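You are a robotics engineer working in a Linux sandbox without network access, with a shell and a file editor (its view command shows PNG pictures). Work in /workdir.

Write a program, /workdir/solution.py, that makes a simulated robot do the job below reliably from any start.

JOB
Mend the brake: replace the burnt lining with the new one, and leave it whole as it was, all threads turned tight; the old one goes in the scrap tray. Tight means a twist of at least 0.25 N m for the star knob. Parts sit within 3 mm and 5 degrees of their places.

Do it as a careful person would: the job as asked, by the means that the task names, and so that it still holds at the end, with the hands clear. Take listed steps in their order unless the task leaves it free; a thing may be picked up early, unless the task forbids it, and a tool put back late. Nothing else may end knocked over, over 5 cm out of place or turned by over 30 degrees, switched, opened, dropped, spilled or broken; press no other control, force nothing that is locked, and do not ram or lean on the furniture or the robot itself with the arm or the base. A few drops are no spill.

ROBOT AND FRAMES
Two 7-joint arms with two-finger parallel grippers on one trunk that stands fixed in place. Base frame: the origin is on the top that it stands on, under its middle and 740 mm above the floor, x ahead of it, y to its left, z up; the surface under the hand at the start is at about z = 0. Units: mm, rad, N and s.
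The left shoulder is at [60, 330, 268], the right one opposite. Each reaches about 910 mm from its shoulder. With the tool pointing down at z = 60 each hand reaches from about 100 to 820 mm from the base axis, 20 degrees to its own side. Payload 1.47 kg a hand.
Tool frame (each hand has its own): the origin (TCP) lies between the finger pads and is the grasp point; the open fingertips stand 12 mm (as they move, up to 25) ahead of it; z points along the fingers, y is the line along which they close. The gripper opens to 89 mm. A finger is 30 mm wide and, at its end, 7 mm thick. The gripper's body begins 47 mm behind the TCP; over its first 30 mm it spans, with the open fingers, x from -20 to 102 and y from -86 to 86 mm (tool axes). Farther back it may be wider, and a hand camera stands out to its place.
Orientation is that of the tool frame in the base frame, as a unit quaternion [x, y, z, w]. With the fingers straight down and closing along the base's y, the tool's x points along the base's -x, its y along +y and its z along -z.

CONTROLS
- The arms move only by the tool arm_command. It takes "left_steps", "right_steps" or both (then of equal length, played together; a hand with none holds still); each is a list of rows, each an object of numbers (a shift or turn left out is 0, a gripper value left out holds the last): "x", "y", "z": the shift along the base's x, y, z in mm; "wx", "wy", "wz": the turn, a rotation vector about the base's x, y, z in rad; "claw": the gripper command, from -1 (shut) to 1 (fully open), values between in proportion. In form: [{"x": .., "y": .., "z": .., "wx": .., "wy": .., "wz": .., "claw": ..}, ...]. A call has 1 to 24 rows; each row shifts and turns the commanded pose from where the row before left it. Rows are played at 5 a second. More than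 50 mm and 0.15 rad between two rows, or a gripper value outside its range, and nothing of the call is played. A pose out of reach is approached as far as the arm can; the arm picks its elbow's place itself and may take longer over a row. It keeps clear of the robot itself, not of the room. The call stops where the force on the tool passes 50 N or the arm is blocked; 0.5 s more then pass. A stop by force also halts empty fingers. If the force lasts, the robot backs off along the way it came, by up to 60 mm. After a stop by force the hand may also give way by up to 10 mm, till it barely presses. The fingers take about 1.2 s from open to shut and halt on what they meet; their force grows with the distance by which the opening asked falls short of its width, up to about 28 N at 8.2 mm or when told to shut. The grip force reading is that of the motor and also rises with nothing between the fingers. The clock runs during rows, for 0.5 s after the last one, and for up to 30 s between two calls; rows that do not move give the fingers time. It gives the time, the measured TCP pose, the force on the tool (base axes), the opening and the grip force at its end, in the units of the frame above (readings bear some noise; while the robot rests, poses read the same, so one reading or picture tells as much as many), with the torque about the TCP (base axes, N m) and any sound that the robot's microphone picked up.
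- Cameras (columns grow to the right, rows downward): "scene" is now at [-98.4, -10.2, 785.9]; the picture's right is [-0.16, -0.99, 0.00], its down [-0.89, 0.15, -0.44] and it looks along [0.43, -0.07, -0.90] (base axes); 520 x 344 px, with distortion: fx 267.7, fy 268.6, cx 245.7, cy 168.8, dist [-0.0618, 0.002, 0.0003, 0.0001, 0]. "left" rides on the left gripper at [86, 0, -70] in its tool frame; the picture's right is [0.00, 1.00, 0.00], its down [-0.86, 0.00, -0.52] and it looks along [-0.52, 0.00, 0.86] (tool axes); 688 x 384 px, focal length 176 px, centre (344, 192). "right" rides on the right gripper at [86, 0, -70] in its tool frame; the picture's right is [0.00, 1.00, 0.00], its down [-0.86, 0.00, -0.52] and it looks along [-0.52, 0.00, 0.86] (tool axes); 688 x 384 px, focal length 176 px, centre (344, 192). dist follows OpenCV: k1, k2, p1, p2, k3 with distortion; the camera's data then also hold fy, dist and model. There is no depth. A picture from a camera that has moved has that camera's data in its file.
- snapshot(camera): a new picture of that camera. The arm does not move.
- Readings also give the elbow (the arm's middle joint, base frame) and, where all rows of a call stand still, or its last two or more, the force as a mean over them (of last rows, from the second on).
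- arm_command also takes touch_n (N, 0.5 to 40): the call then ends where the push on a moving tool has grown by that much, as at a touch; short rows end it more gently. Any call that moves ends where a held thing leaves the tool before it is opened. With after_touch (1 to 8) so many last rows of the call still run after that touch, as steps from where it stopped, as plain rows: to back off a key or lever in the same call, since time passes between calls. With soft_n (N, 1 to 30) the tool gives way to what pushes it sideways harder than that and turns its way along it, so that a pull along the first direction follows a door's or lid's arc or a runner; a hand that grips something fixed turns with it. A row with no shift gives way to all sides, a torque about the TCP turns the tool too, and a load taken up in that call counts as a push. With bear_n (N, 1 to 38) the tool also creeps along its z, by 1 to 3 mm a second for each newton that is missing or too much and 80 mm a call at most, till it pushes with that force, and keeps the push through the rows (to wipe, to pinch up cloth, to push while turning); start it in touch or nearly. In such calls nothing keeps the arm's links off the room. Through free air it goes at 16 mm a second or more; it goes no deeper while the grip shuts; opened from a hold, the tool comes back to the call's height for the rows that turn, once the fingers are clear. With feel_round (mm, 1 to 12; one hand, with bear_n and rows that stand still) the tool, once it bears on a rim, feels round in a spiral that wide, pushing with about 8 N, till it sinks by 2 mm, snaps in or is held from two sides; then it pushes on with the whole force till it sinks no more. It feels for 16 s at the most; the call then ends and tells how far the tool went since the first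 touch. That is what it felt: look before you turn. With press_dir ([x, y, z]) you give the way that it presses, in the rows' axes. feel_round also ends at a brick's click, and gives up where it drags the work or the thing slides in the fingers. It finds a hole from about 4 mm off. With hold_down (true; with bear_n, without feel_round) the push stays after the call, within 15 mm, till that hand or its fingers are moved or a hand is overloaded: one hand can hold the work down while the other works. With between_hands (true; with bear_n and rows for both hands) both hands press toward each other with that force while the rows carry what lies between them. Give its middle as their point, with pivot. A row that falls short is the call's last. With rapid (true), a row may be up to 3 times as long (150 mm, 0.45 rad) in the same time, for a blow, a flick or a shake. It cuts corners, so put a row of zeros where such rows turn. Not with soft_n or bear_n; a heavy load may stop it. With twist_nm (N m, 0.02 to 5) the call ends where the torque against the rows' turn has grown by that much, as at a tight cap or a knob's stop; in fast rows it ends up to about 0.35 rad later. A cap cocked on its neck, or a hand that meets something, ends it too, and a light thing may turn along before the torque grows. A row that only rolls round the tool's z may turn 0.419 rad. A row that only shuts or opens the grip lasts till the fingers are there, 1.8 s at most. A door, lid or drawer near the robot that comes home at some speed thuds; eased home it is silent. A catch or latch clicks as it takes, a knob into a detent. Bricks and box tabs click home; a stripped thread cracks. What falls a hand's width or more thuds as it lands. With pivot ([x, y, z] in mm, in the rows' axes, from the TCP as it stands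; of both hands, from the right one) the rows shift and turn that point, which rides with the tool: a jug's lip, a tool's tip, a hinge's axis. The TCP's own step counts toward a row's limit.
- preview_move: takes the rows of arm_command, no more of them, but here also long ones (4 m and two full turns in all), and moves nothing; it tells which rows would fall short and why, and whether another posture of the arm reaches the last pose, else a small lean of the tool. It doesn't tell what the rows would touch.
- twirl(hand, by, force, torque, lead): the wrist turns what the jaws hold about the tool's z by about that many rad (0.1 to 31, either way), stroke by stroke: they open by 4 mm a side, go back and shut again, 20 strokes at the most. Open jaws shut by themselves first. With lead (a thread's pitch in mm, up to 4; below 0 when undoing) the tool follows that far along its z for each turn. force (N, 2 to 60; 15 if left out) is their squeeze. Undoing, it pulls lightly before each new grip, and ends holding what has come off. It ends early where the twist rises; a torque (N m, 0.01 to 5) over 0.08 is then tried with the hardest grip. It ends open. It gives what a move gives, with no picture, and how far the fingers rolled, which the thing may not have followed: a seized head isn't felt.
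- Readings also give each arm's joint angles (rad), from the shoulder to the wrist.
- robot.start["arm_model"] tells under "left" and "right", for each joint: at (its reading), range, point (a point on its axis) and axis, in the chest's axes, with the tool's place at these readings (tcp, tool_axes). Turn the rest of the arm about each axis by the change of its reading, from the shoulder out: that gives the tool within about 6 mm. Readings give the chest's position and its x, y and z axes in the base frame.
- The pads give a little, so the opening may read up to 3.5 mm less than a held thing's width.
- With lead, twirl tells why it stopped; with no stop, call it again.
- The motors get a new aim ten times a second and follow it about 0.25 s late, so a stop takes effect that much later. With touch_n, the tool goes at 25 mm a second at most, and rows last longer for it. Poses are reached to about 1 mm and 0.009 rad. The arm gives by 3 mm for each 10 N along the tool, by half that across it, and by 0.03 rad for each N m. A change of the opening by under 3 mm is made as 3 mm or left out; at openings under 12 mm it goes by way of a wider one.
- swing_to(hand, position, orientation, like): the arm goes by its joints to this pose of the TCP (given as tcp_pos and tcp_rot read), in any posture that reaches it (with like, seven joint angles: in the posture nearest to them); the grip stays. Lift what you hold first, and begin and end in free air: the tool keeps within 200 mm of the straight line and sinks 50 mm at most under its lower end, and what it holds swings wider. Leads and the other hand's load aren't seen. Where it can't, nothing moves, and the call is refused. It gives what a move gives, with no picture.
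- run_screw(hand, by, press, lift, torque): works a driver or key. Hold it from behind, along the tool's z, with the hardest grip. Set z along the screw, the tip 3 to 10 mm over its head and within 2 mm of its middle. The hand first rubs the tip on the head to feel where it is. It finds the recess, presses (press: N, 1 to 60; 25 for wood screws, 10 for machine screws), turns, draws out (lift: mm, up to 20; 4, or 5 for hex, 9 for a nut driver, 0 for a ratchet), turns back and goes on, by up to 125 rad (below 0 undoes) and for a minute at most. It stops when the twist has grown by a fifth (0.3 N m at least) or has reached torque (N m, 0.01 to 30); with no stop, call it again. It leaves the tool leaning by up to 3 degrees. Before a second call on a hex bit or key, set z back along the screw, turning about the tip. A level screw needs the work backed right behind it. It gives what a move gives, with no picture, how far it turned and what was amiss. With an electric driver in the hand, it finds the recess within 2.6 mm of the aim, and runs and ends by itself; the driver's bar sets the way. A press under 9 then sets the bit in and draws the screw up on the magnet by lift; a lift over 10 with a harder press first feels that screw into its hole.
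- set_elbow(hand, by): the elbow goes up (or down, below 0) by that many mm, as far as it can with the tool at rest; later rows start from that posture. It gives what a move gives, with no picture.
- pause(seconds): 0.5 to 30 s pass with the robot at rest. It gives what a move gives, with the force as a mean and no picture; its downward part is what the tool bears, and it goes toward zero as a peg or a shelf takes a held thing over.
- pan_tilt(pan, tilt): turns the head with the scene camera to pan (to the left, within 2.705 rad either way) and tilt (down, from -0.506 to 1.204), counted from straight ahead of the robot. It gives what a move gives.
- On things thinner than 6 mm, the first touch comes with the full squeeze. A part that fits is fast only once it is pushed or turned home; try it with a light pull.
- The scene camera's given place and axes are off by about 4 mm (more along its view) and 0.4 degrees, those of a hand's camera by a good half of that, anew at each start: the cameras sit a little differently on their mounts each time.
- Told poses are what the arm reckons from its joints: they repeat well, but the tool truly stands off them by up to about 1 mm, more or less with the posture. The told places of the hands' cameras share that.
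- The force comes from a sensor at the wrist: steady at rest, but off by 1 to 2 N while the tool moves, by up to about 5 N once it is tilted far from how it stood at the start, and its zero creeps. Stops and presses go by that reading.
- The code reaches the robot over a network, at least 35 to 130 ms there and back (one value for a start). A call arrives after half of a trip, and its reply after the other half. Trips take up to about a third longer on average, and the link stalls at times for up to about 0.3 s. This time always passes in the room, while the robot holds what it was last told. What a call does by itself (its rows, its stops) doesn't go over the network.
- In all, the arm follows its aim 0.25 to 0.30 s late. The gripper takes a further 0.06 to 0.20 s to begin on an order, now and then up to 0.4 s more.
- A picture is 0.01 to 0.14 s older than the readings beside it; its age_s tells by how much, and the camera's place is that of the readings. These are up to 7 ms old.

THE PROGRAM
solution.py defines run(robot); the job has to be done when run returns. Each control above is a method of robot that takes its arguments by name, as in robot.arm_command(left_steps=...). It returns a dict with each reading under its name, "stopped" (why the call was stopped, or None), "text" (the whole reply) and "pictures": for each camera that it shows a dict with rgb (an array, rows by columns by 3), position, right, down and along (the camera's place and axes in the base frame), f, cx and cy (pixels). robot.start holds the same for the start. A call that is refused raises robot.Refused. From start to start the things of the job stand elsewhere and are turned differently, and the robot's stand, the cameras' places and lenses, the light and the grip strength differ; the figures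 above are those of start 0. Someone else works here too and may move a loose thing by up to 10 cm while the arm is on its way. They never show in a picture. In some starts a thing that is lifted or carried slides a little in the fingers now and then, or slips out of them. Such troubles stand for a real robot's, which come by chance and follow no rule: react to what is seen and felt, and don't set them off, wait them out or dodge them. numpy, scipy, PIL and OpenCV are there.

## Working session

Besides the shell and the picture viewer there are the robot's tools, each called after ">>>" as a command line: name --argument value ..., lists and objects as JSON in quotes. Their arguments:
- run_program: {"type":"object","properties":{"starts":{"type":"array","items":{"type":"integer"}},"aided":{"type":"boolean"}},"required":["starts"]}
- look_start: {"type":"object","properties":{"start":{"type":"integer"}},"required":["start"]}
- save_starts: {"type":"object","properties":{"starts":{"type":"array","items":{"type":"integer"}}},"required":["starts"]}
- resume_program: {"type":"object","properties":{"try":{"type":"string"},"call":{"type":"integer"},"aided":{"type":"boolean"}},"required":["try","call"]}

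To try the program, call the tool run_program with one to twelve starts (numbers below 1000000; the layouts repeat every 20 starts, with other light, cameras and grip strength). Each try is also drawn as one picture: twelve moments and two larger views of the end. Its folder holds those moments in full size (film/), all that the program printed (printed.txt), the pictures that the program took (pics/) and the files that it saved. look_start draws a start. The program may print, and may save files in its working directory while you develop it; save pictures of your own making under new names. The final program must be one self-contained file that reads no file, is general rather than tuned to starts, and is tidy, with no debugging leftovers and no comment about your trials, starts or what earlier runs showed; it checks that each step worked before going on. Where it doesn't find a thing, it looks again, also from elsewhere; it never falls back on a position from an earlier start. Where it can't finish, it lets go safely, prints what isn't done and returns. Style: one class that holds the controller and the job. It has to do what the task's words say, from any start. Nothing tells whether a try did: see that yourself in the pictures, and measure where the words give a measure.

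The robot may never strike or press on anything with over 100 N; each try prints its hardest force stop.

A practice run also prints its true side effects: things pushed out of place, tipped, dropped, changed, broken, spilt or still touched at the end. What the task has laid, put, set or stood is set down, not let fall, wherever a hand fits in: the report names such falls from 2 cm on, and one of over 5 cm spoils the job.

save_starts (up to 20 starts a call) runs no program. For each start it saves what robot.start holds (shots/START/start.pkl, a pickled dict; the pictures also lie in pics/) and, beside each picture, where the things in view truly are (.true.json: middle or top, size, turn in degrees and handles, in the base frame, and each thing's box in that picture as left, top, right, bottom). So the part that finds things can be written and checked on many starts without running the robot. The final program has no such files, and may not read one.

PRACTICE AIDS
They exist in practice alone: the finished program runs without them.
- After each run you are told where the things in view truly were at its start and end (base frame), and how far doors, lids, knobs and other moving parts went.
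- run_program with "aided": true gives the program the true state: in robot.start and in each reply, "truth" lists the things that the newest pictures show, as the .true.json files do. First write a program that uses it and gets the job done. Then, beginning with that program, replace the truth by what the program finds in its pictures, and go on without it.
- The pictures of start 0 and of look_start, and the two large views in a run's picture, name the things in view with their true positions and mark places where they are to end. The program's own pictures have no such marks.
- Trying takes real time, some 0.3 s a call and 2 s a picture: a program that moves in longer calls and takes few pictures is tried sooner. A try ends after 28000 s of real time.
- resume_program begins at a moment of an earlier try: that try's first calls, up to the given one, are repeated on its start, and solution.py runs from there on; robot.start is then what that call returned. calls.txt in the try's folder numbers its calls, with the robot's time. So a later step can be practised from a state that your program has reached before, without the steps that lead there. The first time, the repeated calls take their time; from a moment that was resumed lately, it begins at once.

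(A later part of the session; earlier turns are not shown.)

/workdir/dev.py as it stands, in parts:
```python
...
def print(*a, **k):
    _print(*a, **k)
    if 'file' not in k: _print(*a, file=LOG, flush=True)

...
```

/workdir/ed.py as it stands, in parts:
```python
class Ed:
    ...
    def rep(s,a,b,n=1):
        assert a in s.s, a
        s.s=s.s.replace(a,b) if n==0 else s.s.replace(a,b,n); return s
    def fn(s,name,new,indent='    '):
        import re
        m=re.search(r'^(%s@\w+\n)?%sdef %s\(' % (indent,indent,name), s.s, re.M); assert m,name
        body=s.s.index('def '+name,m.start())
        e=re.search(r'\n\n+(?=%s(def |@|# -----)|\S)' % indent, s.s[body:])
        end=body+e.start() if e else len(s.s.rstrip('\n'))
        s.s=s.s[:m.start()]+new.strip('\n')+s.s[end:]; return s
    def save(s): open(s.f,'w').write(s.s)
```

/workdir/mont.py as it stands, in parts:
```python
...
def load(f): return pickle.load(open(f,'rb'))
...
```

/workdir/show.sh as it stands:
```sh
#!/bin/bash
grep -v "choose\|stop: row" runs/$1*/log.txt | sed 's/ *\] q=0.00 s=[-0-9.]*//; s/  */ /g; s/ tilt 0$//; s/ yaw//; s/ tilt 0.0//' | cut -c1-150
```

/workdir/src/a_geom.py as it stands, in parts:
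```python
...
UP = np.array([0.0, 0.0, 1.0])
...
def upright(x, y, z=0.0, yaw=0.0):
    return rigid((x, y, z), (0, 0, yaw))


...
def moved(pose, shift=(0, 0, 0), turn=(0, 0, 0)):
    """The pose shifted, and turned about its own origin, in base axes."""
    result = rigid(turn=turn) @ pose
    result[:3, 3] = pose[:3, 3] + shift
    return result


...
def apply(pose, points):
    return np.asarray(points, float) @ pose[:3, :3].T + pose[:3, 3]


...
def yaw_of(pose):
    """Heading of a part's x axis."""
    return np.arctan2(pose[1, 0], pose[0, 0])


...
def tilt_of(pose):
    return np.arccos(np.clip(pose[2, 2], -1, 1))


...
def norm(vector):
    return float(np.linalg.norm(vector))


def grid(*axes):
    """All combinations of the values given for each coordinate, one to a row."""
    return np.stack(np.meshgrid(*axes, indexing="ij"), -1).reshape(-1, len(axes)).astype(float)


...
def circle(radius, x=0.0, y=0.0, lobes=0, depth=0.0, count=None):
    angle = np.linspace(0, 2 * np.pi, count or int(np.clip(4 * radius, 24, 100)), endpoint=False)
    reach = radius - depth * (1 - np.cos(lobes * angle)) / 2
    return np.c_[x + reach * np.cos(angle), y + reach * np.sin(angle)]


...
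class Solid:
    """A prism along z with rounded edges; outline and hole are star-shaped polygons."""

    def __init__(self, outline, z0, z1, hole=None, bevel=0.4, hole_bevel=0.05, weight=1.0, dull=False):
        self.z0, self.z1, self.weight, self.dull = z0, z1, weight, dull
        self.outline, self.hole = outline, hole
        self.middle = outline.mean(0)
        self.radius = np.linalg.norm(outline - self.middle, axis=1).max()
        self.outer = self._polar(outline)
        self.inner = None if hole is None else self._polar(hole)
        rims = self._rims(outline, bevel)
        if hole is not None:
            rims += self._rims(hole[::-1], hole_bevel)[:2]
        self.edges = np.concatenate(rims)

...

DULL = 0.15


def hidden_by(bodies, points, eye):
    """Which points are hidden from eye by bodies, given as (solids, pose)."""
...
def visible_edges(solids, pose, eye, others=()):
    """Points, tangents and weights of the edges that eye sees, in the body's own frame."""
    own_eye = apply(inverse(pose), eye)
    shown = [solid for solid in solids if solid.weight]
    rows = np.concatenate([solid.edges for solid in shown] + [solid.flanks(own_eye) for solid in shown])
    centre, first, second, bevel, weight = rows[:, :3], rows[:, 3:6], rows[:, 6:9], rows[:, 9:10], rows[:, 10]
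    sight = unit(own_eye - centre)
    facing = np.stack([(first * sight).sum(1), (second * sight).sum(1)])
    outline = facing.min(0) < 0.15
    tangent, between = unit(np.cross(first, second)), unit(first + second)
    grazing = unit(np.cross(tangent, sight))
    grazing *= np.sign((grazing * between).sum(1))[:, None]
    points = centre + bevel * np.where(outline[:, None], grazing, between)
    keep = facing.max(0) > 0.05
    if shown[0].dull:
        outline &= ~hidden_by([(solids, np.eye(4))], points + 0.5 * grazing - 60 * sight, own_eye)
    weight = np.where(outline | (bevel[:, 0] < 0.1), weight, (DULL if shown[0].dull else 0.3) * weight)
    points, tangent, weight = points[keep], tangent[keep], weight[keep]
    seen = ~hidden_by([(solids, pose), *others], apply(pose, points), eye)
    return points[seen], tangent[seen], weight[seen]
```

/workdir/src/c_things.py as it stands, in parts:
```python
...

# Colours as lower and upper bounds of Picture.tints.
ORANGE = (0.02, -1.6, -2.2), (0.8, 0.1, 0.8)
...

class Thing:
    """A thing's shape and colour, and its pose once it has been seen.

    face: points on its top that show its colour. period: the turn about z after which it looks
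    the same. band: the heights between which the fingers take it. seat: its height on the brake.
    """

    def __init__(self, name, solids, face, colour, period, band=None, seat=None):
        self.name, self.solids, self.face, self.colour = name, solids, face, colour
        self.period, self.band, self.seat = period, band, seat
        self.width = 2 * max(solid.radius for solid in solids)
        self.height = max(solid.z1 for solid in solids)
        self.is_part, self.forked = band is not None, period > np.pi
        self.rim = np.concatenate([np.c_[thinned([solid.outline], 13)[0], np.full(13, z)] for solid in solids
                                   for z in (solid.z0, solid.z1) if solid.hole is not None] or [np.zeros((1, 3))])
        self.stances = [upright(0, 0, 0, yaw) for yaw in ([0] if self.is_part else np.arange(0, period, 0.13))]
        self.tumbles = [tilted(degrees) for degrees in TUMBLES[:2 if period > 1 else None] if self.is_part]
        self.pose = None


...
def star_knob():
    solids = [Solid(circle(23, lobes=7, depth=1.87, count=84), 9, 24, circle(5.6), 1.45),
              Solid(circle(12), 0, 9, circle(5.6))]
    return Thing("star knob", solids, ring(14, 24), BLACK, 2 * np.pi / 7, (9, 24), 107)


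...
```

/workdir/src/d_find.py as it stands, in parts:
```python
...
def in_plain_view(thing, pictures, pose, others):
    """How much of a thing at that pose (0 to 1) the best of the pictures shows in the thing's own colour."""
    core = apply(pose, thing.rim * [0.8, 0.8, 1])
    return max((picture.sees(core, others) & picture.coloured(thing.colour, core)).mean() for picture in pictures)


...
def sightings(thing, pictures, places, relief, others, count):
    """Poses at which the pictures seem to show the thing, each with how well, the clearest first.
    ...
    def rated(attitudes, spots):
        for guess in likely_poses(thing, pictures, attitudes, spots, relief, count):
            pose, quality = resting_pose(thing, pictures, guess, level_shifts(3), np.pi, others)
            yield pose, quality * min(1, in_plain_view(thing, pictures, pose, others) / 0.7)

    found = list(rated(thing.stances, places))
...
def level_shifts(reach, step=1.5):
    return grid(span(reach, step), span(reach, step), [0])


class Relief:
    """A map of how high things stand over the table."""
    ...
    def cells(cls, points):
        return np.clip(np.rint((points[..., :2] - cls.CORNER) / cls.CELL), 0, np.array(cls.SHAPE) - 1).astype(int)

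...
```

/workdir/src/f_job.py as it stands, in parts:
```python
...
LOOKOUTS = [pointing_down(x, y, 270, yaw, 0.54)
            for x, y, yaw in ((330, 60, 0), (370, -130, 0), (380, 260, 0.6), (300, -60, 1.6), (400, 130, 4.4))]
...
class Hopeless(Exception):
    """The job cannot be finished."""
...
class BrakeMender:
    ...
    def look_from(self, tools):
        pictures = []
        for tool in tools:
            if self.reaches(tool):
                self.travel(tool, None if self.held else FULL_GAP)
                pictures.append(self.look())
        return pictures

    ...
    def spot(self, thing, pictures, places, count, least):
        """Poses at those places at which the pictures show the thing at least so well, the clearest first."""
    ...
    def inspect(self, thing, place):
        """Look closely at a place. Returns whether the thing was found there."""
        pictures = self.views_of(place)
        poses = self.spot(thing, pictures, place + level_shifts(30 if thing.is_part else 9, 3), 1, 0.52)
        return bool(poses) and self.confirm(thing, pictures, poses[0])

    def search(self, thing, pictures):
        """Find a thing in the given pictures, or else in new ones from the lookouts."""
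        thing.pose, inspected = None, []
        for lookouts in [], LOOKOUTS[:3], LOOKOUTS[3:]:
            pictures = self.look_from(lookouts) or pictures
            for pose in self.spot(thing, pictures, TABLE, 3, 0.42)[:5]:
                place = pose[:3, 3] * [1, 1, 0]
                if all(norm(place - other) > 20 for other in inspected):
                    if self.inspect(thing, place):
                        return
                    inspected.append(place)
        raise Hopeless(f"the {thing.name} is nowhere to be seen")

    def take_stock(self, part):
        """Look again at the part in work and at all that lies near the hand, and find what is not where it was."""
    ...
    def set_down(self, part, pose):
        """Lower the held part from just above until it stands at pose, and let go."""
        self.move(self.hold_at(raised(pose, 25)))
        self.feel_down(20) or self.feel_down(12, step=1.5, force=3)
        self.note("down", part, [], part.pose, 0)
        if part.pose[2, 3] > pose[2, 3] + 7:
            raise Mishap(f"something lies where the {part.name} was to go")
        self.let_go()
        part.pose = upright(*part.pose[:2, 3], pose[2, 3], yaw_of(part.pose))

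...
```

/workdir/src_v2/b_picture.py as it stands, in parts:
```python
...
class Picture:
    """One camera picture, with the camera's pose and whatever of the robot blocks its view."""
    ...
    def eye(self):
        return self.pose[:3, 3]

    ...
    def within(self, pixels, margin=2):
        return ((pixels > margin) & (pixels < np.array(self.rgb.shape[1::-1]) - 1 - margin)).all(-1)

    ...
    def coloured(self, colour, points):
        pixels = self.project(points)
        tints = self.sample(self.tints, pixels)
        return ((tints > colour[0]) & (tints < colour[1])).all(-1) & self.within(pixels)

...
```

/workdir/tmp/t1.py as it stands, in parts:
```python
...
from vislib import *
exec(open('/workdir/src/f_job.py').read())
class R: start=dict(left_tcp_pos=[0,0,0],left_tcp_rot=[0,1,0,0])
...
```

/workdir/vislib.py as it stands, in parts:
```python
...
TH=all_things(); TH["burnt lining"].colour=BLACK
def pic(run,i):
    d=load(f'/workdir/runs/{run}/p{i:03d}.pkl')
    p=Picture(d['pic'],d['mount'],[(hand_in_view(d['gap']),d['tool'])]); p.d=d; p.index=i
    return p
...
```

View /workdir/tmp/v.png

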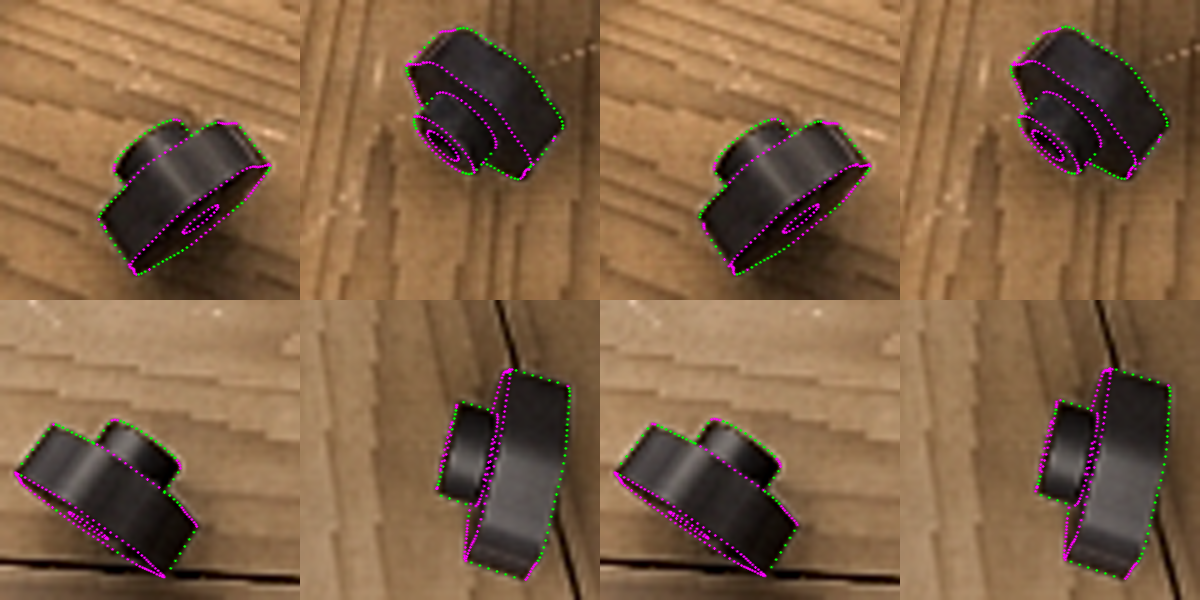

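```bash
cd /workdir && python3 - <<'E'
from ed import Ed
e=Ed('src/a_geom.py')
e.rep("DULL = 0.15\n\n\n","")
e.rep('''    if shown[0].dull:
        outline &= ~hidden_by([(solids, np.eye(4))], points + 0.5 * grazing - 60 * sight, own_eye)
    weight = np.where(outline | (bevel[:, 0] < 0.1), weight, (DULL if shown[0].dull else 0.3) * weight)
''','''    dark = all(solid.dark for solid in solids)
    if dark:
        outline &= ~hidden_by([(solids, np.eye(4))], points + 0.5 * grazing - 60 * sight, own_eye)
    weight = np.where(outline | (bevel[:, 0] < 0.1), weight, (0.15 if dark else 0.3) * weight)
''')
e.rep("dull=False","dark=False").rep("self.dull = z0, z1, weight, dull","self.dark = z0, z1, weight, dark")
e.rep('''    """A prism along z with rounded edges; outline and hole are star-shaped polygons."""''','''    """A prism along z with rounded edges; outline and hole are star-shaped polygons.

    weight: how much its edges count in a picture. dark: they hardly show against its own body.
    """''')
e.save()
e=Ed('src/b_picture.py')
e.rep('''        return ((tints > colour[0]) & (tints < colour[1])).all(-1) & self.within(pixels)''','''        return np.any([((tints > low) & (tints < high)).all(-1) for low, high in colour], axis=0) & self.within(pixels)''')
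e.save()
e=Ed('src/c_things.py')
s=e.s; a=s.index("# Colours as"); b=s.index("class Thing")
e.s=s[:a]+'''# Colours as ranges of Picture.tints, each with its lower and upper bounds.
ORANGE = [((0.02, -1.6, -2.2), (0.8, 0.1, 0.8))]
YELLOW = [((-0.3, -4.0, -2.0), (0.25, -0.08, 0.9))]
STEEL = [((-0.6, 0.05, -1.2), (0.12, 0.8, 1.3))]
BLACK = [((-0.6, 0.06, -3.5), (0.13, 0.8, 0.9)), ((-0.6, -0.5, -3.5), (0.4, 0.8, -0.9))]
BLUE = [((-1.5, 0.2, -1.5), (-0.1, 2.0, 0.9))]
RED = [((0.14, -2.0, -2.5), (3.0, 0.6, 0.8))]
WOOD = [((-0.13, -0.4, -1.0), (0.2, 0.22, 0.7))]


'''+s[b:]
e.rep('''    solids = [Solid(circle(23, lobes=7, depth=1.87, count=84), 9, 24, circle(5.6), 1.45),
              Solid(circle(12), 0, 9, circle(5.6))]''','''    solids = [Solid(circle(22.75, lobes=7, depth=1.87, count=84), 10, 24, circle(5.6), 0.3, 0.2, dark=True),
              Solid(circle(11), 0, 10, circle(5.6), 0.8, 0.2, dark=True)]''')
e.save()
E
cat > tmp/t6.py <<'E'
import sys,time
sys.path.insert(0,'/workdir')
from vislib import *
TABLE = grid(np.arange(20, 640, 3.0), np.arange(-480, 600, 3.0), [0])
def case(c):
    r,ids,name,place=c
    ps=[pic(r,i) for i in ids]; th=TH[name]
    others=[(TH[k].solids,T) for k,T in ps[0].d['poses'].items() if k!=name and T is not None]
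    clutter=np.load(f'/workdir/runs/031{r[3:]}/clutter.npy')
    places=TABLE if place is None else np.r_[place,0]+level_shifts(30,3)
    places=places[(clutter[tuple(Relief.cells(places).T)] == 0) & (np.linalg.norm(places[:, :2] - [60,330], axis=1) > 95)]
    t=time.process_time()
    f=sightings(th,ps,places,Relief(clutter,others),others,3 if place is None else 1)
    tr=[(x['centre'],x['tilt']) for p in ps for x in p.d['truth'] if x['name']==name][:1]
    return f'{r[2:]} {ids} {name[:6]} {place} true {tr} {time.process_time()-t:.0f}s\n   '+'; '.join(f'{apply(T,th.height/2*UP).round().astype(int)} t{np.degrees(tilt_of(T)):.0f} q{q:.2f}' for T,q in f[:4])
K,S='star knob','spring plate'
C=[('031_start47',(28,29),K,None),('031_start47',(30,31,32),K,None),('031_start47',(35,36),K,(325,195)),('031_start47',(33,34),K,(261,72)),('031_start49',(28,29),K,None),('031_start49',(32,33,34),K,None),('031_start49',(35,36),K,(259,93)),
('030_start41',(21,22),K,None),('030_start41',(28,29),K,(122,7)),('030_start41',(32,33),K,(290,80)),
('030_start47',(21,22),K,None),('030_start47',(23,24),K,(126,308)),
('030_start46',(21,22),K,None),('030_start46',(25,26,27),K,None),('030_start46',(28,29),K,(471,110)),('030_start46',(30,31),K,(343,0)),('030_start46',(46,47),K,(343,17)),
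('030_start49',(35,36),K,(387,136)),('030_start49',(42,43),S,None),('030_start49',(44,45),S,(288,305))]
if __name__=='__main__':
    from multiprocessing import Pool
    with Pool(2) as P:
        for x in P.imap(case,C): print(x,flush=True)
E
time python3 tmp/t6.py
```

```text
1_start47 (28, 29) star k None true [([320.0, 189.0, 23.0], 90)] 14s
   [321 191  14] t43 q0.50; [341  86  81] t51 q0.40; [281  89  38] t107 q0.33; [325 195  12] t0 q0.33
1_start47 (30, 31, 32) star k None true [([320.0, 189.0, 23.0], 90)] 27s
   [326 195  17] t31 q0.49; [194 -41  54] t110 q0.47; [352  95  27] t0 q0.47; [324 195  12] t0 q0.40
1_start47 (35, 36) star k (325, 195) true [([320.0, 189.0, 23.0], 90)] 2s
   [320 188  22] t90 q0.89; [323 195  15] t26 q0.37; [318 186  17] t166 q0.37; [325 194  12] t0 q0.34
1_start47 (33, 34) star k (261, 72) true [([320.0, 189.0, 23.0], 90)] 2s
   [266  70  35] t90 q0.43; [286  83  31] t50 q0.34; [282  93  31] t164 q0.33; [283  94  27] t0 q0.30
1_start49 (28, 29) star k None true [([370.0, -39.0, 23.0], 90)] 16s
   [369 -39  22] t89 q0.85; [378 -43  22] t91 q0.66; [277  60  42] t106 q0.46; [345  66  79] t50 q0.37
1_start49 (32, 33, 34) star k None true [([370.0, -39.0, 23.0], 90)] 31s
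   [214  15  50] t34 q0.46; [270  97  58] t92 q0.40; [201  12  33] t170 q0.38; [376 -42  17] t168 q0.38
1_start49 (35, 36) star k (259, 93) true [([370.0, -39.0, 23.0], 90)] 2s
   [265  60  35] t86 q0.32; [262 120  34] t107 q0.29; [283  61  34] t148 q0.26; [263  65  32] t51 q0.25
0_start41 (21, 22) star k None true [([122.0, 7.0, 12.0], 180)] 17s
   [122   6  12] t180 q0.94; [128   7  19] t78 q0.45; [127   7  25] t130 q0.41; [205 -40  44] t0 q0.36
0_start41 (28, 29) star k (122, 7) true [([122.0, 7.0, 12.0], 180)] 3s
   [123   6  12] t180 q0.91; [123   3  22] t70 q0.42; [122   7  13] t12 q0.41; [121   5  12] t0 q0.41
0_start41 (32, 33) star k (290, 80) true [([122.0, 7.0, 12.0], 180)] 2s
   [292  95  33] t68 q0.34; [292  92  37] t109 q0.32; [288  85  32] t53 q0.32; [267  81  23] t151 q0.22
0_start47 (21, 22) star k None true [([351.0, 322.0, 12.0], 180)] 15s
   [353 322  12] t180 q0.88; [384  63  20] t91 q0.54; [353 310  12] t0 q0.48; [325  91  61] t106 q0.38
0_start47 (23, 24) star k (126, 308) true [([351.0, 322.0, 12.0], 180)] 0s
   [150 280  12] t0 q0.00
0_start46 (21, 22) star k None true [([473.0, 113.0, 16.0], 37)] 16s
   [332  13  20] t91 q0.51; [224 -42  41] t110 q0.44; [ 112 -280   16] t39 q0.42; [236 -45  29] t173 q0.37
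0_start46 (25, 26, 27) star k None true [([473.0, 113.0, 16.0], 37)] 28s
   [472 114  17] t38 q0.86; [471 111  12] t0 q0.63; [468 110  23] t145 q0.62; [306  -8  90] t149 q0.40
0_start46 (28, 29) star k (471, 110) true [([473.0, 113.0, 16.0], 37)] 2s
   [472 114  16] t36 q0.80; [469 111  20] t151 q0.59; [472 112  20] t68 q0.45; [470 112  12] t0 q0.43
0_start46 (30, 31) star k (343, 0) true [([473.0, 113.0, 16.0], 37)] 2s
   [308 -19  89] t51 q0.39; [322  23  58] t111 q0.37; [308  -2  83] t167 q0.33; [333 -31  32] t93 q0.29
0_start46 (46, 47) star k (343, 17) true [([473.0, 113.0, 16.0], 37)] 2s
   [309   3  83] t168 q0.37; [304   2  74] t133 q0.37; [310  36  25] t0 q0.26; [332  40  33] t91 q0.22
0_start49 (35, 36) star k (387, 136) true [([386.0, 136.0, 13.0], 7)] 3s
   [387 136  15] t0 q0.62; [388 138  22] t168 q0.53; [387 139  19] t42 q0.45; [357 129  56] t111 q0.35
0_start49 (42, 43) spring None true [([285.0, 312.0, 20.0], 109)] 8s
   [279 311  23] t123 q0.67; [280 311  27] t56 q0.54; [268 278  34] t54 q0.51; [277 318  22] t151 q0.49
0_start49 (44, 45) spring (288, 305) true [([285.0, 312.0, 20.0], 109)] 2s
   [284 313  20] t113 q0.74; [267 326  28] t70 q0.65; [283 324  16] t0 q0.41; [293 312  27] t39 q0.39
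real	1m42.725s
user	3m14.979s
sys	0m0.577s
```

```bash
cd /workdir && python3 - <<'E'
from ed import Ed
e=Ed('src/d_find.py')
e.rep('''            yield pose, quality * min(1, in_plain_view(thing, pictures, pose, others) / 0.7)
''','''            perched = apply(pose, thing.rim)[:, 2].min() > 20
            yield pose, quality * min(1, in_plain_view(thing, pictures, pose, others) / 0.7) * (0.8 if perched else 1)
''')
e.save()
e=Ed('src/f_job.py')
e.fn('search','''
    def search(self, thing, pictures):
        """Find a thing in the given pictures, or else in new ones from the lookouts."""
        thing.pose, inspected = None, []
        for lookouts, least in ([], 0.45), (LOOKOUTS[:3], 0.3), (LOOKOUTS[3:], 0.3):
            pictures = self.look_from(lookouts) or pictures
            for pose in self.spot(thing, pictures, TABLE, 4, least)[:8]:
                place = pose[:3, 3] * [1, 1, 0]
                if all(norm(place - other) > 20 for other in inspected):
                    if self.inspect(thing, place):
                        return
                    inspected.append(place)
        raise Hopeless(f"the {thing.name} is nowhere to be seen")
''')
e.rep("part.pose = upright(*part.pose[:2, 3], pose[2, 3], yaw_of(part.pose))","part.pose = moved(pose, (part.pose[:3, 3] - pose[:3, 3]) * [1, 1, 0])")
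e.save()
E
./build.sh dev.py dev2.py
```

```text
1574 solution.py
```

>>> run_program --starts '[41,47,49,46]' --aided true

```text
start 41: the program ran to its end; ended at 348 s after 182 calls; force stops 0; side effects: rb wheel is still touched; picture: runs/032_start41/film.png
truly, at the start (base frame, mm): lining middle [279.0, 207.0, 6.0], turned 61.0 degrees; brake disc middle [310.0, 50.0, 58.0], turned -90.0 degrees; lining middle [322.0, 50.0, 69.0], turned -90.0 degrees; spring plate middle [310.0, 50.0, 91.0], turned -90.0 degrees; star knob middle [310.0, 50.0, 119.0], turned -90.0 degrees; burnt lining middle [322.0, 50.0, 46.0], turned -90.0 degrees; scrap top [454.0, -218.0, 4.0], turned -73.0 degrees; brake leaflet middle [642.0, 112.0, 133.0], turned -104.0 degrees; scrap tray middle [454.0, -218.0, 13.0], turned -73.0 degrees
truly, at the end (base frame, mm): lining middle [279.0, 207.0, 6.0], turned 61.0 degrees; brake disc middle [310.0, 50.0, 58.0], turned -90.0 degrees; lining middle [322.0, 50.0, 70.0], turned -90.0 degrees; spring plate middle [191.0, 50.0, 16.0], turned -93.0 degrees; star knob middle [325.0, 59.0, 331.0], turned 73.0 degrees; burnt lining middle [322.0, 50.0, 46.0], turned -90.0 degrees; scrap top [454.0, -218.0, 4.0], turned -73.0 degrees; brake leaflet middle [642.0, 112.0, 133.0], turned -104.0 degrees
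DROP star knob [278.3  40.9 178. ] [([224.0, 20.0, 17.0], 168)]
  found [226.78  16.97  28.86] 167
Trying again: there is no room for the hand at the star knob.
Trying again: there is no room for the hand at the star knob.
Trying again: there is no room for the hand at the star knob.
Trying again: there is no room for the hand at the star knob.
Trying again: there is no room for the hand at the star knob.
oose
    raise Mishap(f"there is no room for the hand at the {part.name}")
<run_path>.Mishap: there is no room for the hand at the star knob

During handling of the above exception, another exception occurred:

Traceback (most recent call last):
  File "solution.py", line 1564, in run
    d.bring(part, d.park, d.is_parked)
    ~~~~~~~^^^^^^^^^^^^^^^^^^^^^^^^^^^
  File "solution.py", line 1392, in bring
    self.recover(part)
    ~~~~~~~~~~~~^^^^^^
  File "solution.py", line 1375, in recover
    raise Hopeless(f"the {part.name} is out of hand")
<run_path>.Hopeless: the star knob is out of hand

pictures 33 cpu 60

start 47: the program ran to its end; ended at 385 s after 210 calls; force stops 0; side effects: rb wheel is still touched; picture: runs/032_start47/film.png
truly, at the start (base frame, mm): lining middle [283.0, 294.0, 6.0], turned -123.0 degrees; brake disc middle [310.0, 50.0, 58.0], turned -90.0 degrees; lining middle [322.0, 50.0, 69.0], turned -90.0 degrees; spring plate middle [310.0, 50.0, 91.0], turned -90.0 degrees; star knob middle [310.0, 50.0, 119.0], turned -90.0 degrees; burnt lining middle [322.0, 50.0, 46.0], turned -90.0 degrees; scrap top [301.0, -167.0, 4.0], turned -109.0 degrees; scrap tray middle [301.0, -167.0, 13.0], turned -109.0 degrees; brake leaflet middle [560.0, 54.0, 133.0], turned -98.0 degrees
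truly, at the end (base frame, mm): lining middle [283.0, 294.0, 6.0], turned -123.0 degrees; brake disc middle [310.0, 50.0, 58.0], turned -90.0 degrees; lining middle [321.0, 50.0, 70.0], turned -90.0 degrees; spring plate middle [194.0, 50.0, 16.0], turned -90.0 degrees; star knob middle [330.0, 60.0, 328.0], turned -145.0 degrees; burnt lining middle [322.0, 50.0, 46.0], turned -90.0 degrees; scrap top [301.0, -167.0, 4.0], turned -109.0 degrees; brake leaflet middle [560.0, 54.0, 133.0], turned -98.0 degrees; scrap tray middle [301.0, -167.0, 13.0], turned -109.0 degrees
DROP star knob [293.   40.8 178.3] [([316.0, 320.0, 18.0], 165)]
  found [319.8  320.36  28.75] 167
Trying again: the star knob is not where it was put.
Trying again: there is no room for the hand at the star knob.
Trying again: there is no room for the hand at the star knob.
Trying again: there is no room for the hand at the star knob.
Trying again: there is no room for the hand at the star knob.
Trying again: there is no room for the hand at the star knob.
oose
    raise Mishap(f"there is no room for the hand at the {part.name}")
<run_path>.Mishap: there is no room for the hand at the star knob

During handling of the above exception, another exception occurred:

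Traceback (most recent call last):
  File "solution.py", line 1564, in run
    d.bring(part, d.park, d.is_parked)
    ~~~~~~~^^^^^^^^^^^^^^^^^^^^^^^^^^^
  File "solution.py", line 1392, in bring
    self.recover(part)
    ~~~~~~~~~~~~^^^^^^
  File "solution.py", line 1375, in recover
    raise Hopeless(f"the {part.name} is out of hand")
<run_path>.Hopeless: the star knob is out of hand

pictures 38 cpu 67

start 49: the program ran to its end; ended at 378 s after 217 calls; force stops 0; side effects: none; picture: runs/032_start49/film.png
truly, at the start (base frame, mm): lining middle [307.0, 268.0, 6.0], turned 83.0 degrees; brake disc middle [310.0, 100.0, 58.0], turned -90.0 degrees; lining middle [322.0, 100.0, 69.0], turned -90.0 degrees; spring plate middle [310.0, 100.0, 91.0], turned -90.0 degrees; star knob middle [310.0, 100.0, 119.0], turned -90.0 degrees; burnt lining middle [322.0, 100.0, 46.0], turned -90.0 degrees; scrap top [226.0, -163.0, 4.0], turned -123.0 degrees; brake leaflet middle [556.0, 127.0, 133.0], turned -92.0 degrees; scrap tray middle [226.0, -163.0, 13.0], turned -123.0 degrees
truly, at the end (base frame, mm): lining middle [307.0, 268.0, 6.0], turned 83.0 degrees; brake disc middle [310.0, 100.0, 58.0], turned -90.0 degrees; lining middle [321.0, 100.0, 70.0], turned -90.0 degrees; spring plate middle [201.0, 11.0, 16.0], turned -91.0 degrees; star knob middle [379.0, -21.0, 23.0], turned -113.0 degrees; burnt lining middle [322.0, 100.0, 46.0], turned -90.0 degrees; scrap top [226.0, -163.0, 4.0], turned -123.0 degrees; brake leaflet middle [556.0, 127.0, 133.0], turned -92.0 degrees; scrap tray middle [226.0, -163.0, 13.0], turned -123.0 degrees
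DROP star knob [307.4  81.1 178.4] [([362.0, -11.0, 12.0], 180)]
  found [361.61 -10.7   24.01] 180
Trying again: the star knob is not where it was put.
Trying again: there is no room for the hand at the star knob.
Trying again: there is no room for the hand at the star knob.
Trying again: there is no room for the hand at the star knob.
Trying again: there is no room for the hand at the star knob.
Trying again: there is no room for the hand at the star knob.
Trying again: there is no room for the hand at the star knob.
Trying again: there is no room for the hand at the star knob.
Traceback (most recent call last):
  File "solution.py", line 1564, in run
    d.bring(part, d.park, d.is_parked)
    ~~~~~~~^^^^^^^^^^^^^^^^^^^^^^^^^^^
  File "solution.py", line 1395, in bring
    raise Hopeless(f"the {part.name} could not be put in its place")
<run_path>.Hopeless: the star knob could not be put in its place

pictures 45 cpu 82

start 46: the program ran to its end; ended at 477 s after 275 calls; force stops 0; side effects: none; picture: runs/032_start46/film.png
truly, at the start (base frame, mm): lining middle [406.0, 141.0, 6.0], turned -40.0 degrees; brake disc middle [260.0, 0.0, 58.0], turned -90.0 degrees; lining middle [272.0, 0.0, 69.0], turned -90.0 degrees; spring plate middle [260.0, 0.0, 91.0], turned -90.0 degrees; star knob middle [260.0, 0.0, 119.0], turned -90.0 degrees; burnt lining middle [272.0, 0.0, 46.0], turned -90.0 degrees; scrap top [227.0, -278.0, 4.0], turned -80.0 degrees; scrap tray middle [227.0, -278.0, 13.0], turned -80.0 degrees; brake leaflet middle [616.0, -17.0, 133.0], turned -89.0 degrees
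truly, at the end (base frame, mm): lining middle [406.0, 141.0, 6.0], turned -40.0 degrees; brake disc middle [260.0, 0.0, 58.0], turned -90.0 degrees; lining middle [271.0, 0.0, 70.0], turned -90.0 degrees; spring plate middle [388.0, -2.0, 16.0], turned -95.0 degrees; star knob middle [260.0, 133.0, 12.0], turned -171.0 degrees; burnt lining middle [272.0, 0.0, 46.0], turned -90.0 degrees; scrap top [227.0, -278.0, 4.0], turned -80.0 degrees; brake leaflet middle [616.0, -17.0, 133.0], turned -89.0 degrees
DROP star knob [234.4  -8.5 178.2] [([171.0, 97.0, 12.0], 180)]
  found [171.3   97.59  23.99] 180
Trying again: the star knob is not where it was.
  righted [259.9  131.89   0.01] [([260.0, 133.0, 12.0], 0)]
DROP spring plate [241.   10.3 178.6] [([388.0, -2.0, 16.0], 0)]
  ~~~~~~~~~~~~~~~^^^^^^
  File "solution.py", line 1514, in method
    return getattr(BrakeMender, name)(self, *a, **k)
           ~~~~~~~~~~~~~~~~~~~~~~~~~~^^^^^^^^^^^^^^^
  File "solution.py", line 1045, in take_stock
    self.search(thing, pictures)
    ~~~~~~~~~~~^^^^^^^^^^^^^^^^^
  File "solution.py", line 1514, in method
    return getattr(BrakeMender, name)(self, *a, **k)
           ~~~~~~~~~~~~~~~~~~~~~~~~~~^^^^^^^^^^^^^^^
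  File "solution.py", line 1025, in search
    raise Hopeless(f"the {thing.name} is nowhere to be seen")
<run_path>.Hopeless: the spring plate is nowhere to be seen

pictures 56 cpu 84
```

```bash
cd /workdir; f(){ grep -A300 "$2" runs/$1/log.txt | grep -v "stop: row" | sed 's/ *\] q=0.00 s=[-0-9.]*//; s/  */ /g; s/ tilt 0$//; s/ yaw//; s/ tilt 0.0//' | cut -c1-140 | head -$3; echo; }; f 032_start41 found 10; f 032_start47 found 26; f 032_start49 found 26; f 032_start46 "DROP spring" 24
```

```text
 found [226.78 16.97 28.86] 167
 273.5 TAKE star knob
 273.5 choose star knob [220.21 21.49 33.71] -23 lean 30 wrist -2.45 j [ 0.6 -0.4 0.4]
 281.7 confirm star knob [25] q=0.60 s=-0.0 [226.2 16.9 29.3] 111.2 tilt 167.6 | err [ 2.2 -3.1 24.3] 24.6 tilt 168
 289.0 PARK star knob
Trying again: there is no room for the hand at the star knob.
 289.0 TAKE_STOCK star knob
 298.5 confirm spring plate [26, 27] q=0.80 s=-0.3 [191.1 50.3 0. ] -1.7 | err [0.1 0.3 0. ] 0.0
 298.5 PARK star knob
Trying again: there is no room for the hand at the star knob.

 found [319.8 320.36 28.75] 167
 283.3 TAKE star knob
 283.3 choose star knob [320.17 321.48 33.64] -149 lean 30 wrist 0.57 j [-0.2 -0.7 0.2]
 289.4 confirm star knob [25] q=0.75 s=-0.1 [320.1 320.8 30. ] 118.7 tilt 165.4 | err [ 4.1 0.8 24.5] 24.4 tilt 165
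 296.8 PARK star knob
 296.8 choose star knob [305.81 180.7 30.07] -154 lean 58 wrist 0.99 j [-0.2 0. 0. ]
 302.6 gauge star knob [26] q=0.70 s=0.0 [310.7 181.2 72.6] 118.5 tilt 107.3 | err [-10.3 -6.8 15.6] -13.2 tilt 108
 307.1 down star knob [ [310. 181.5 28.8] 118.6 tilt 107.2 | err [-11. -6.5 15.3] -13.1 tilt 108 F [0.4, -0.1, 0.6] T [-0.01, -0.02, -0.02]
 309.4 confirm star knob [27] q=0.41 s=-0.0 [306.6 177.5 29. ] 124.5 tilt 103.4 | err [-7.4 -6.5 17.5] 15.4 tilt 90
Trying again: the star knob is not where it was put.
 309.4 TAKE_STOCK star knob
 317.2 confirm new lining [28, 29] q=0.80 s=0.2 [274.3 299.2 -0. ] -32.8 | err [ 0.9 -1. -0. ] 0.2
 317.2 confirm star knob [28, 29] q=0.48 s=0.0 [304. 177.7 27.1] 117.0 tilt 103.4 | err [-10. -6.3 15.6] 7.8 tilt 90
 317.2 TAKE star knob
 317.2 choose star knob [321.32 186.52 43.31] -153 lean 17 wrist 0.97 j [ 1. -0.7 -0.5]
 323.9 confirm star knob [30] q=0.93 s=0.1 [304.5 177.2 23.4] 121.9 tilt 89.8 | err [-9.5 -6.8 11.9] 12.8 tilt 90
 331.3 PARK star knob
Trying again: there is no room for the hand at the star knob.
 331.3 TAKE_STOCK star knob
 338.0 confirm new lining [31] q=0.91 s=0.1 [274.4 299.7 -0. ] -33.5 | err [ 1.1 -0.6 -0. ] -0.5
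 338.0 PARK star knob
Trying again: there is no room for the hand at the star knob.
 338.0 UNWIND
 342.9 TAKE_STOCK star knob
 350.7 confirm spring plate [33] q=0.88 s=-0.3 [194.5 49.4 0. ] -1.7 | err [ 0.5 -0.6 0. ] -0.0
 350.7 PARK star knob

 found [361.61 -10.7 24.01] 180
 272.6 TAKE star knob
 272.6 choose star knob [360.83 -15.23 29.95] 80 lean 30 wrist -0.89 j [ 0.3 -0.1 0.5]
 279.1 confirm star knob [25] q=0.89 s=-0.1 [361.7 -10. 24. ] 6.1 tilt 180.0 | err [-0.3 1. 24. ] -25.6 tilt 180
 287.3 PARK star knob
 287.3 choose star knob [354.74 -29.25 27.84] 157 lean 57 wrist 0.48 j [0.6 0.6 0.5]
 295.1 gauge star knob [26] q=0.75 s=-0.2 [360.9 -30.2 68.1] 67.3 tilt 93.3 | err [-11.1 5.8 11.1] -1.6 tilt 93
 299.8 down star knob [ [361. -32.3 22.4] 67.1 tilt 93.0 | err [-11. 5.7 10.9] -1.8 tilt 93 F [0.7, -0.4, 0.5] T [0.02, 0.06, 0.02]
 302.1 confirm star knob [27] q=0.15 s=-0.0 [363.9 -38.2 22.8] 66.2 tilt 90.2 | err [-15.1 -17.2 11.8] -13.7 tilt 90
Trying again: the star knob is not where it was put.
 302.1 TAKE_STOCK star knob
 310.5 confirm star knob [28, 29] q=0.31 s=-0.0 [361.7 -25.1 23.5] 62.8 tilt 92.2 | err [-17.3 -4.1 12.5] -17.1 tilt 90
 310.5 SEARCH star knob
 310.5 sighting star knob [28, 29] q=0.94 s=-0.0 [367.4 -15.4 21.9] 64.3 tilt 88.6 | err [-11.6 5.6 10.9] -15.5 tilt 90
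 310.5 sighting star knob [28, 29] q=0.58 s=-0.0 [398.3 -29.3 21.5] 70.1 tilt 91.4 | err [19.3 -8.3 10.5] -9.8 tilt 90
 310.5 sighting star knob [28, 29] q=0.57 s=-0.0 [343.5 123. 22.5] -14.5 tilt 50.9 | err [-35.5 144. 11.5] 8.5 tilt 90
 310.5 sighting star knob [28, 29] q=0.41 s=-0.0 [263.6 61.8 41.9] 166.7 tilt 106.2 | err [-115.4 82.8 30.9] -16.0 tilt 90
 310.5 sighting star knob [28, 29] q=0.41 s=-0.0 [298.5 51.7 25.2] 32.9 tilt 57.4 | err [-80.5 72.7 14.2] 4.4 tilt 90
 331.8 sighting star knob [30, 31] q=0.93 s=0.0 [367.3 -15.5 22. ] 64.7 tilt 89.0 | err [-11.7 5.5 11. ] -15.2 tilt 90
 331.8 confirm star knob [30, 31] q=0.93 s=-0.0 [367.4 -15.4 22.1] 64.5 tilt 88.9 | err [-11.6 5.6 11.1] -15.4 tilt 90
 331.8 TAKE star knob
Trying again: there is no room for the hand at the star knob.
 331.8 TAKE_STOCK star knob
 339.8 confirm star knob [32, 33] q=0.91 s=0.1 [367.3 -15.6 22. ] 65.4 tilt 89.1 | err [-11.7 5.4 11. ] -14.5 tilt 90
 339.8 TAKE star knob
Trying again: there is no room for the hand at the star knob.

DROP spring plate [241. 10.3 178.6] [([388.0, -2.0, 16.0], 0)]
 393.1 TAKE_STOCK spring plate
 400.5 confirm star knob [39, 40] q=0.98 s=-0.0 [259. 132.3 0. ] 72.7 | err [-1. -0.7 0. ] -0.6
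 400.5 confirm spring plate [39, 40] q=0.27 s=-0.1 [260.6 -1.1 75. ] -0.1 | err [-127.4 0.9 75. ] 0.0
 400.5 SEARCH spring plate
 400.5 sighting spring plate [39, 40] q=0.40 s=-0.0 [394. 128.6 11. ] -0.0 | err [ 6. 130.6 11. ] 0.0
 400.5 sighting spring plate [39, 40] q=0.37 s=-0.0 [388.4 -1.5 0. ] -0.3 | err [0.4 0.5 0. ] -0.0
 400.5 sighting spring plate [39, 40] q=0.35 s=-0.0 [405.3 35.4 32.8] -149.1 tilt 129.2 | err [17.3 37.4 32.8] 0.0
 414.6 sighting spring plate [41, 42] q=0.46 s=0.0 [547.3 225. 25.1] 142.7 tilt 109.2 | err [159.3 227. 25.1] 0.0
 414.6 sighting spring plate [41, 42] q=0.46 s=0.0 [383.9 10.1 34.2] 2.4 tilt 167.1 | err [-4.1 12.1 34.2] 0.0
 414.6 sighting spring plate [41, 42] q=0.44 s=0.0 [416.5 43. 25.2] -167.8 tilt 107.4 | err [28.5 45. 25.2] 0.0
 414.6 sighting spring plate [41, 42] q=0.41 s=0.0 [387.6 -2.5 0. ] -0.2 | err [-0.4 -0.5 0. ] -0.0
 414.6 sighting spring plate [41, 42] q=0.38 s=0.0 [154.7 472.7 18.6] 8.2 tilt 52.3 | err [-233.3 474.7 18.6] 0.0
 477.3 sighting spring plate [55, 56] q=0.53 s=-0.0 [401.7 134.3 42. ] -102.5 tilt 150.8 | err [ 13.7 136.3 42. ] -0.0
 477.3 sighting spring plate [55, 56] q=0.47 s=-0.0 [416.1 23.8 25.2] -169.2 tilt 107.5 | err [28.1 25.8 25.2] -0.0
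 477.3 sighting spring plate [55, 56] q=0.45 s=-0.0 [392. 6.5 32. ] 0.2 tilt 180.0 | err [ 4. 8.5 32. ] 0.0
 477.3 sighting spring plate [55, 56] q=0.45 s=-0.0 [405.5 136.3 41.7] -122.5 tilt 133.9 | err [ 17.5 138.3 41.7] 0.0
 477.3 sighting spring plate [55, 56] q=0.44 s=-0.0 [398.2 131.2 17.5] 0.7 tilt 14.5 | err [ 10.2 133.2 17.5] -0.0
 ~~~~~~~~~~~~~~~^^^^^^
 File "solution.py", line 1514, in method
 return getattr(BrakeMender, name)(self, *a, **k)
 ~~~~~~~~~~~~~~~~~~~~~~~~~~^^^^^^^^^^^^^^^
 File "solution.py", line 1045, in take_stock
 self.search(thing, pictures)
```

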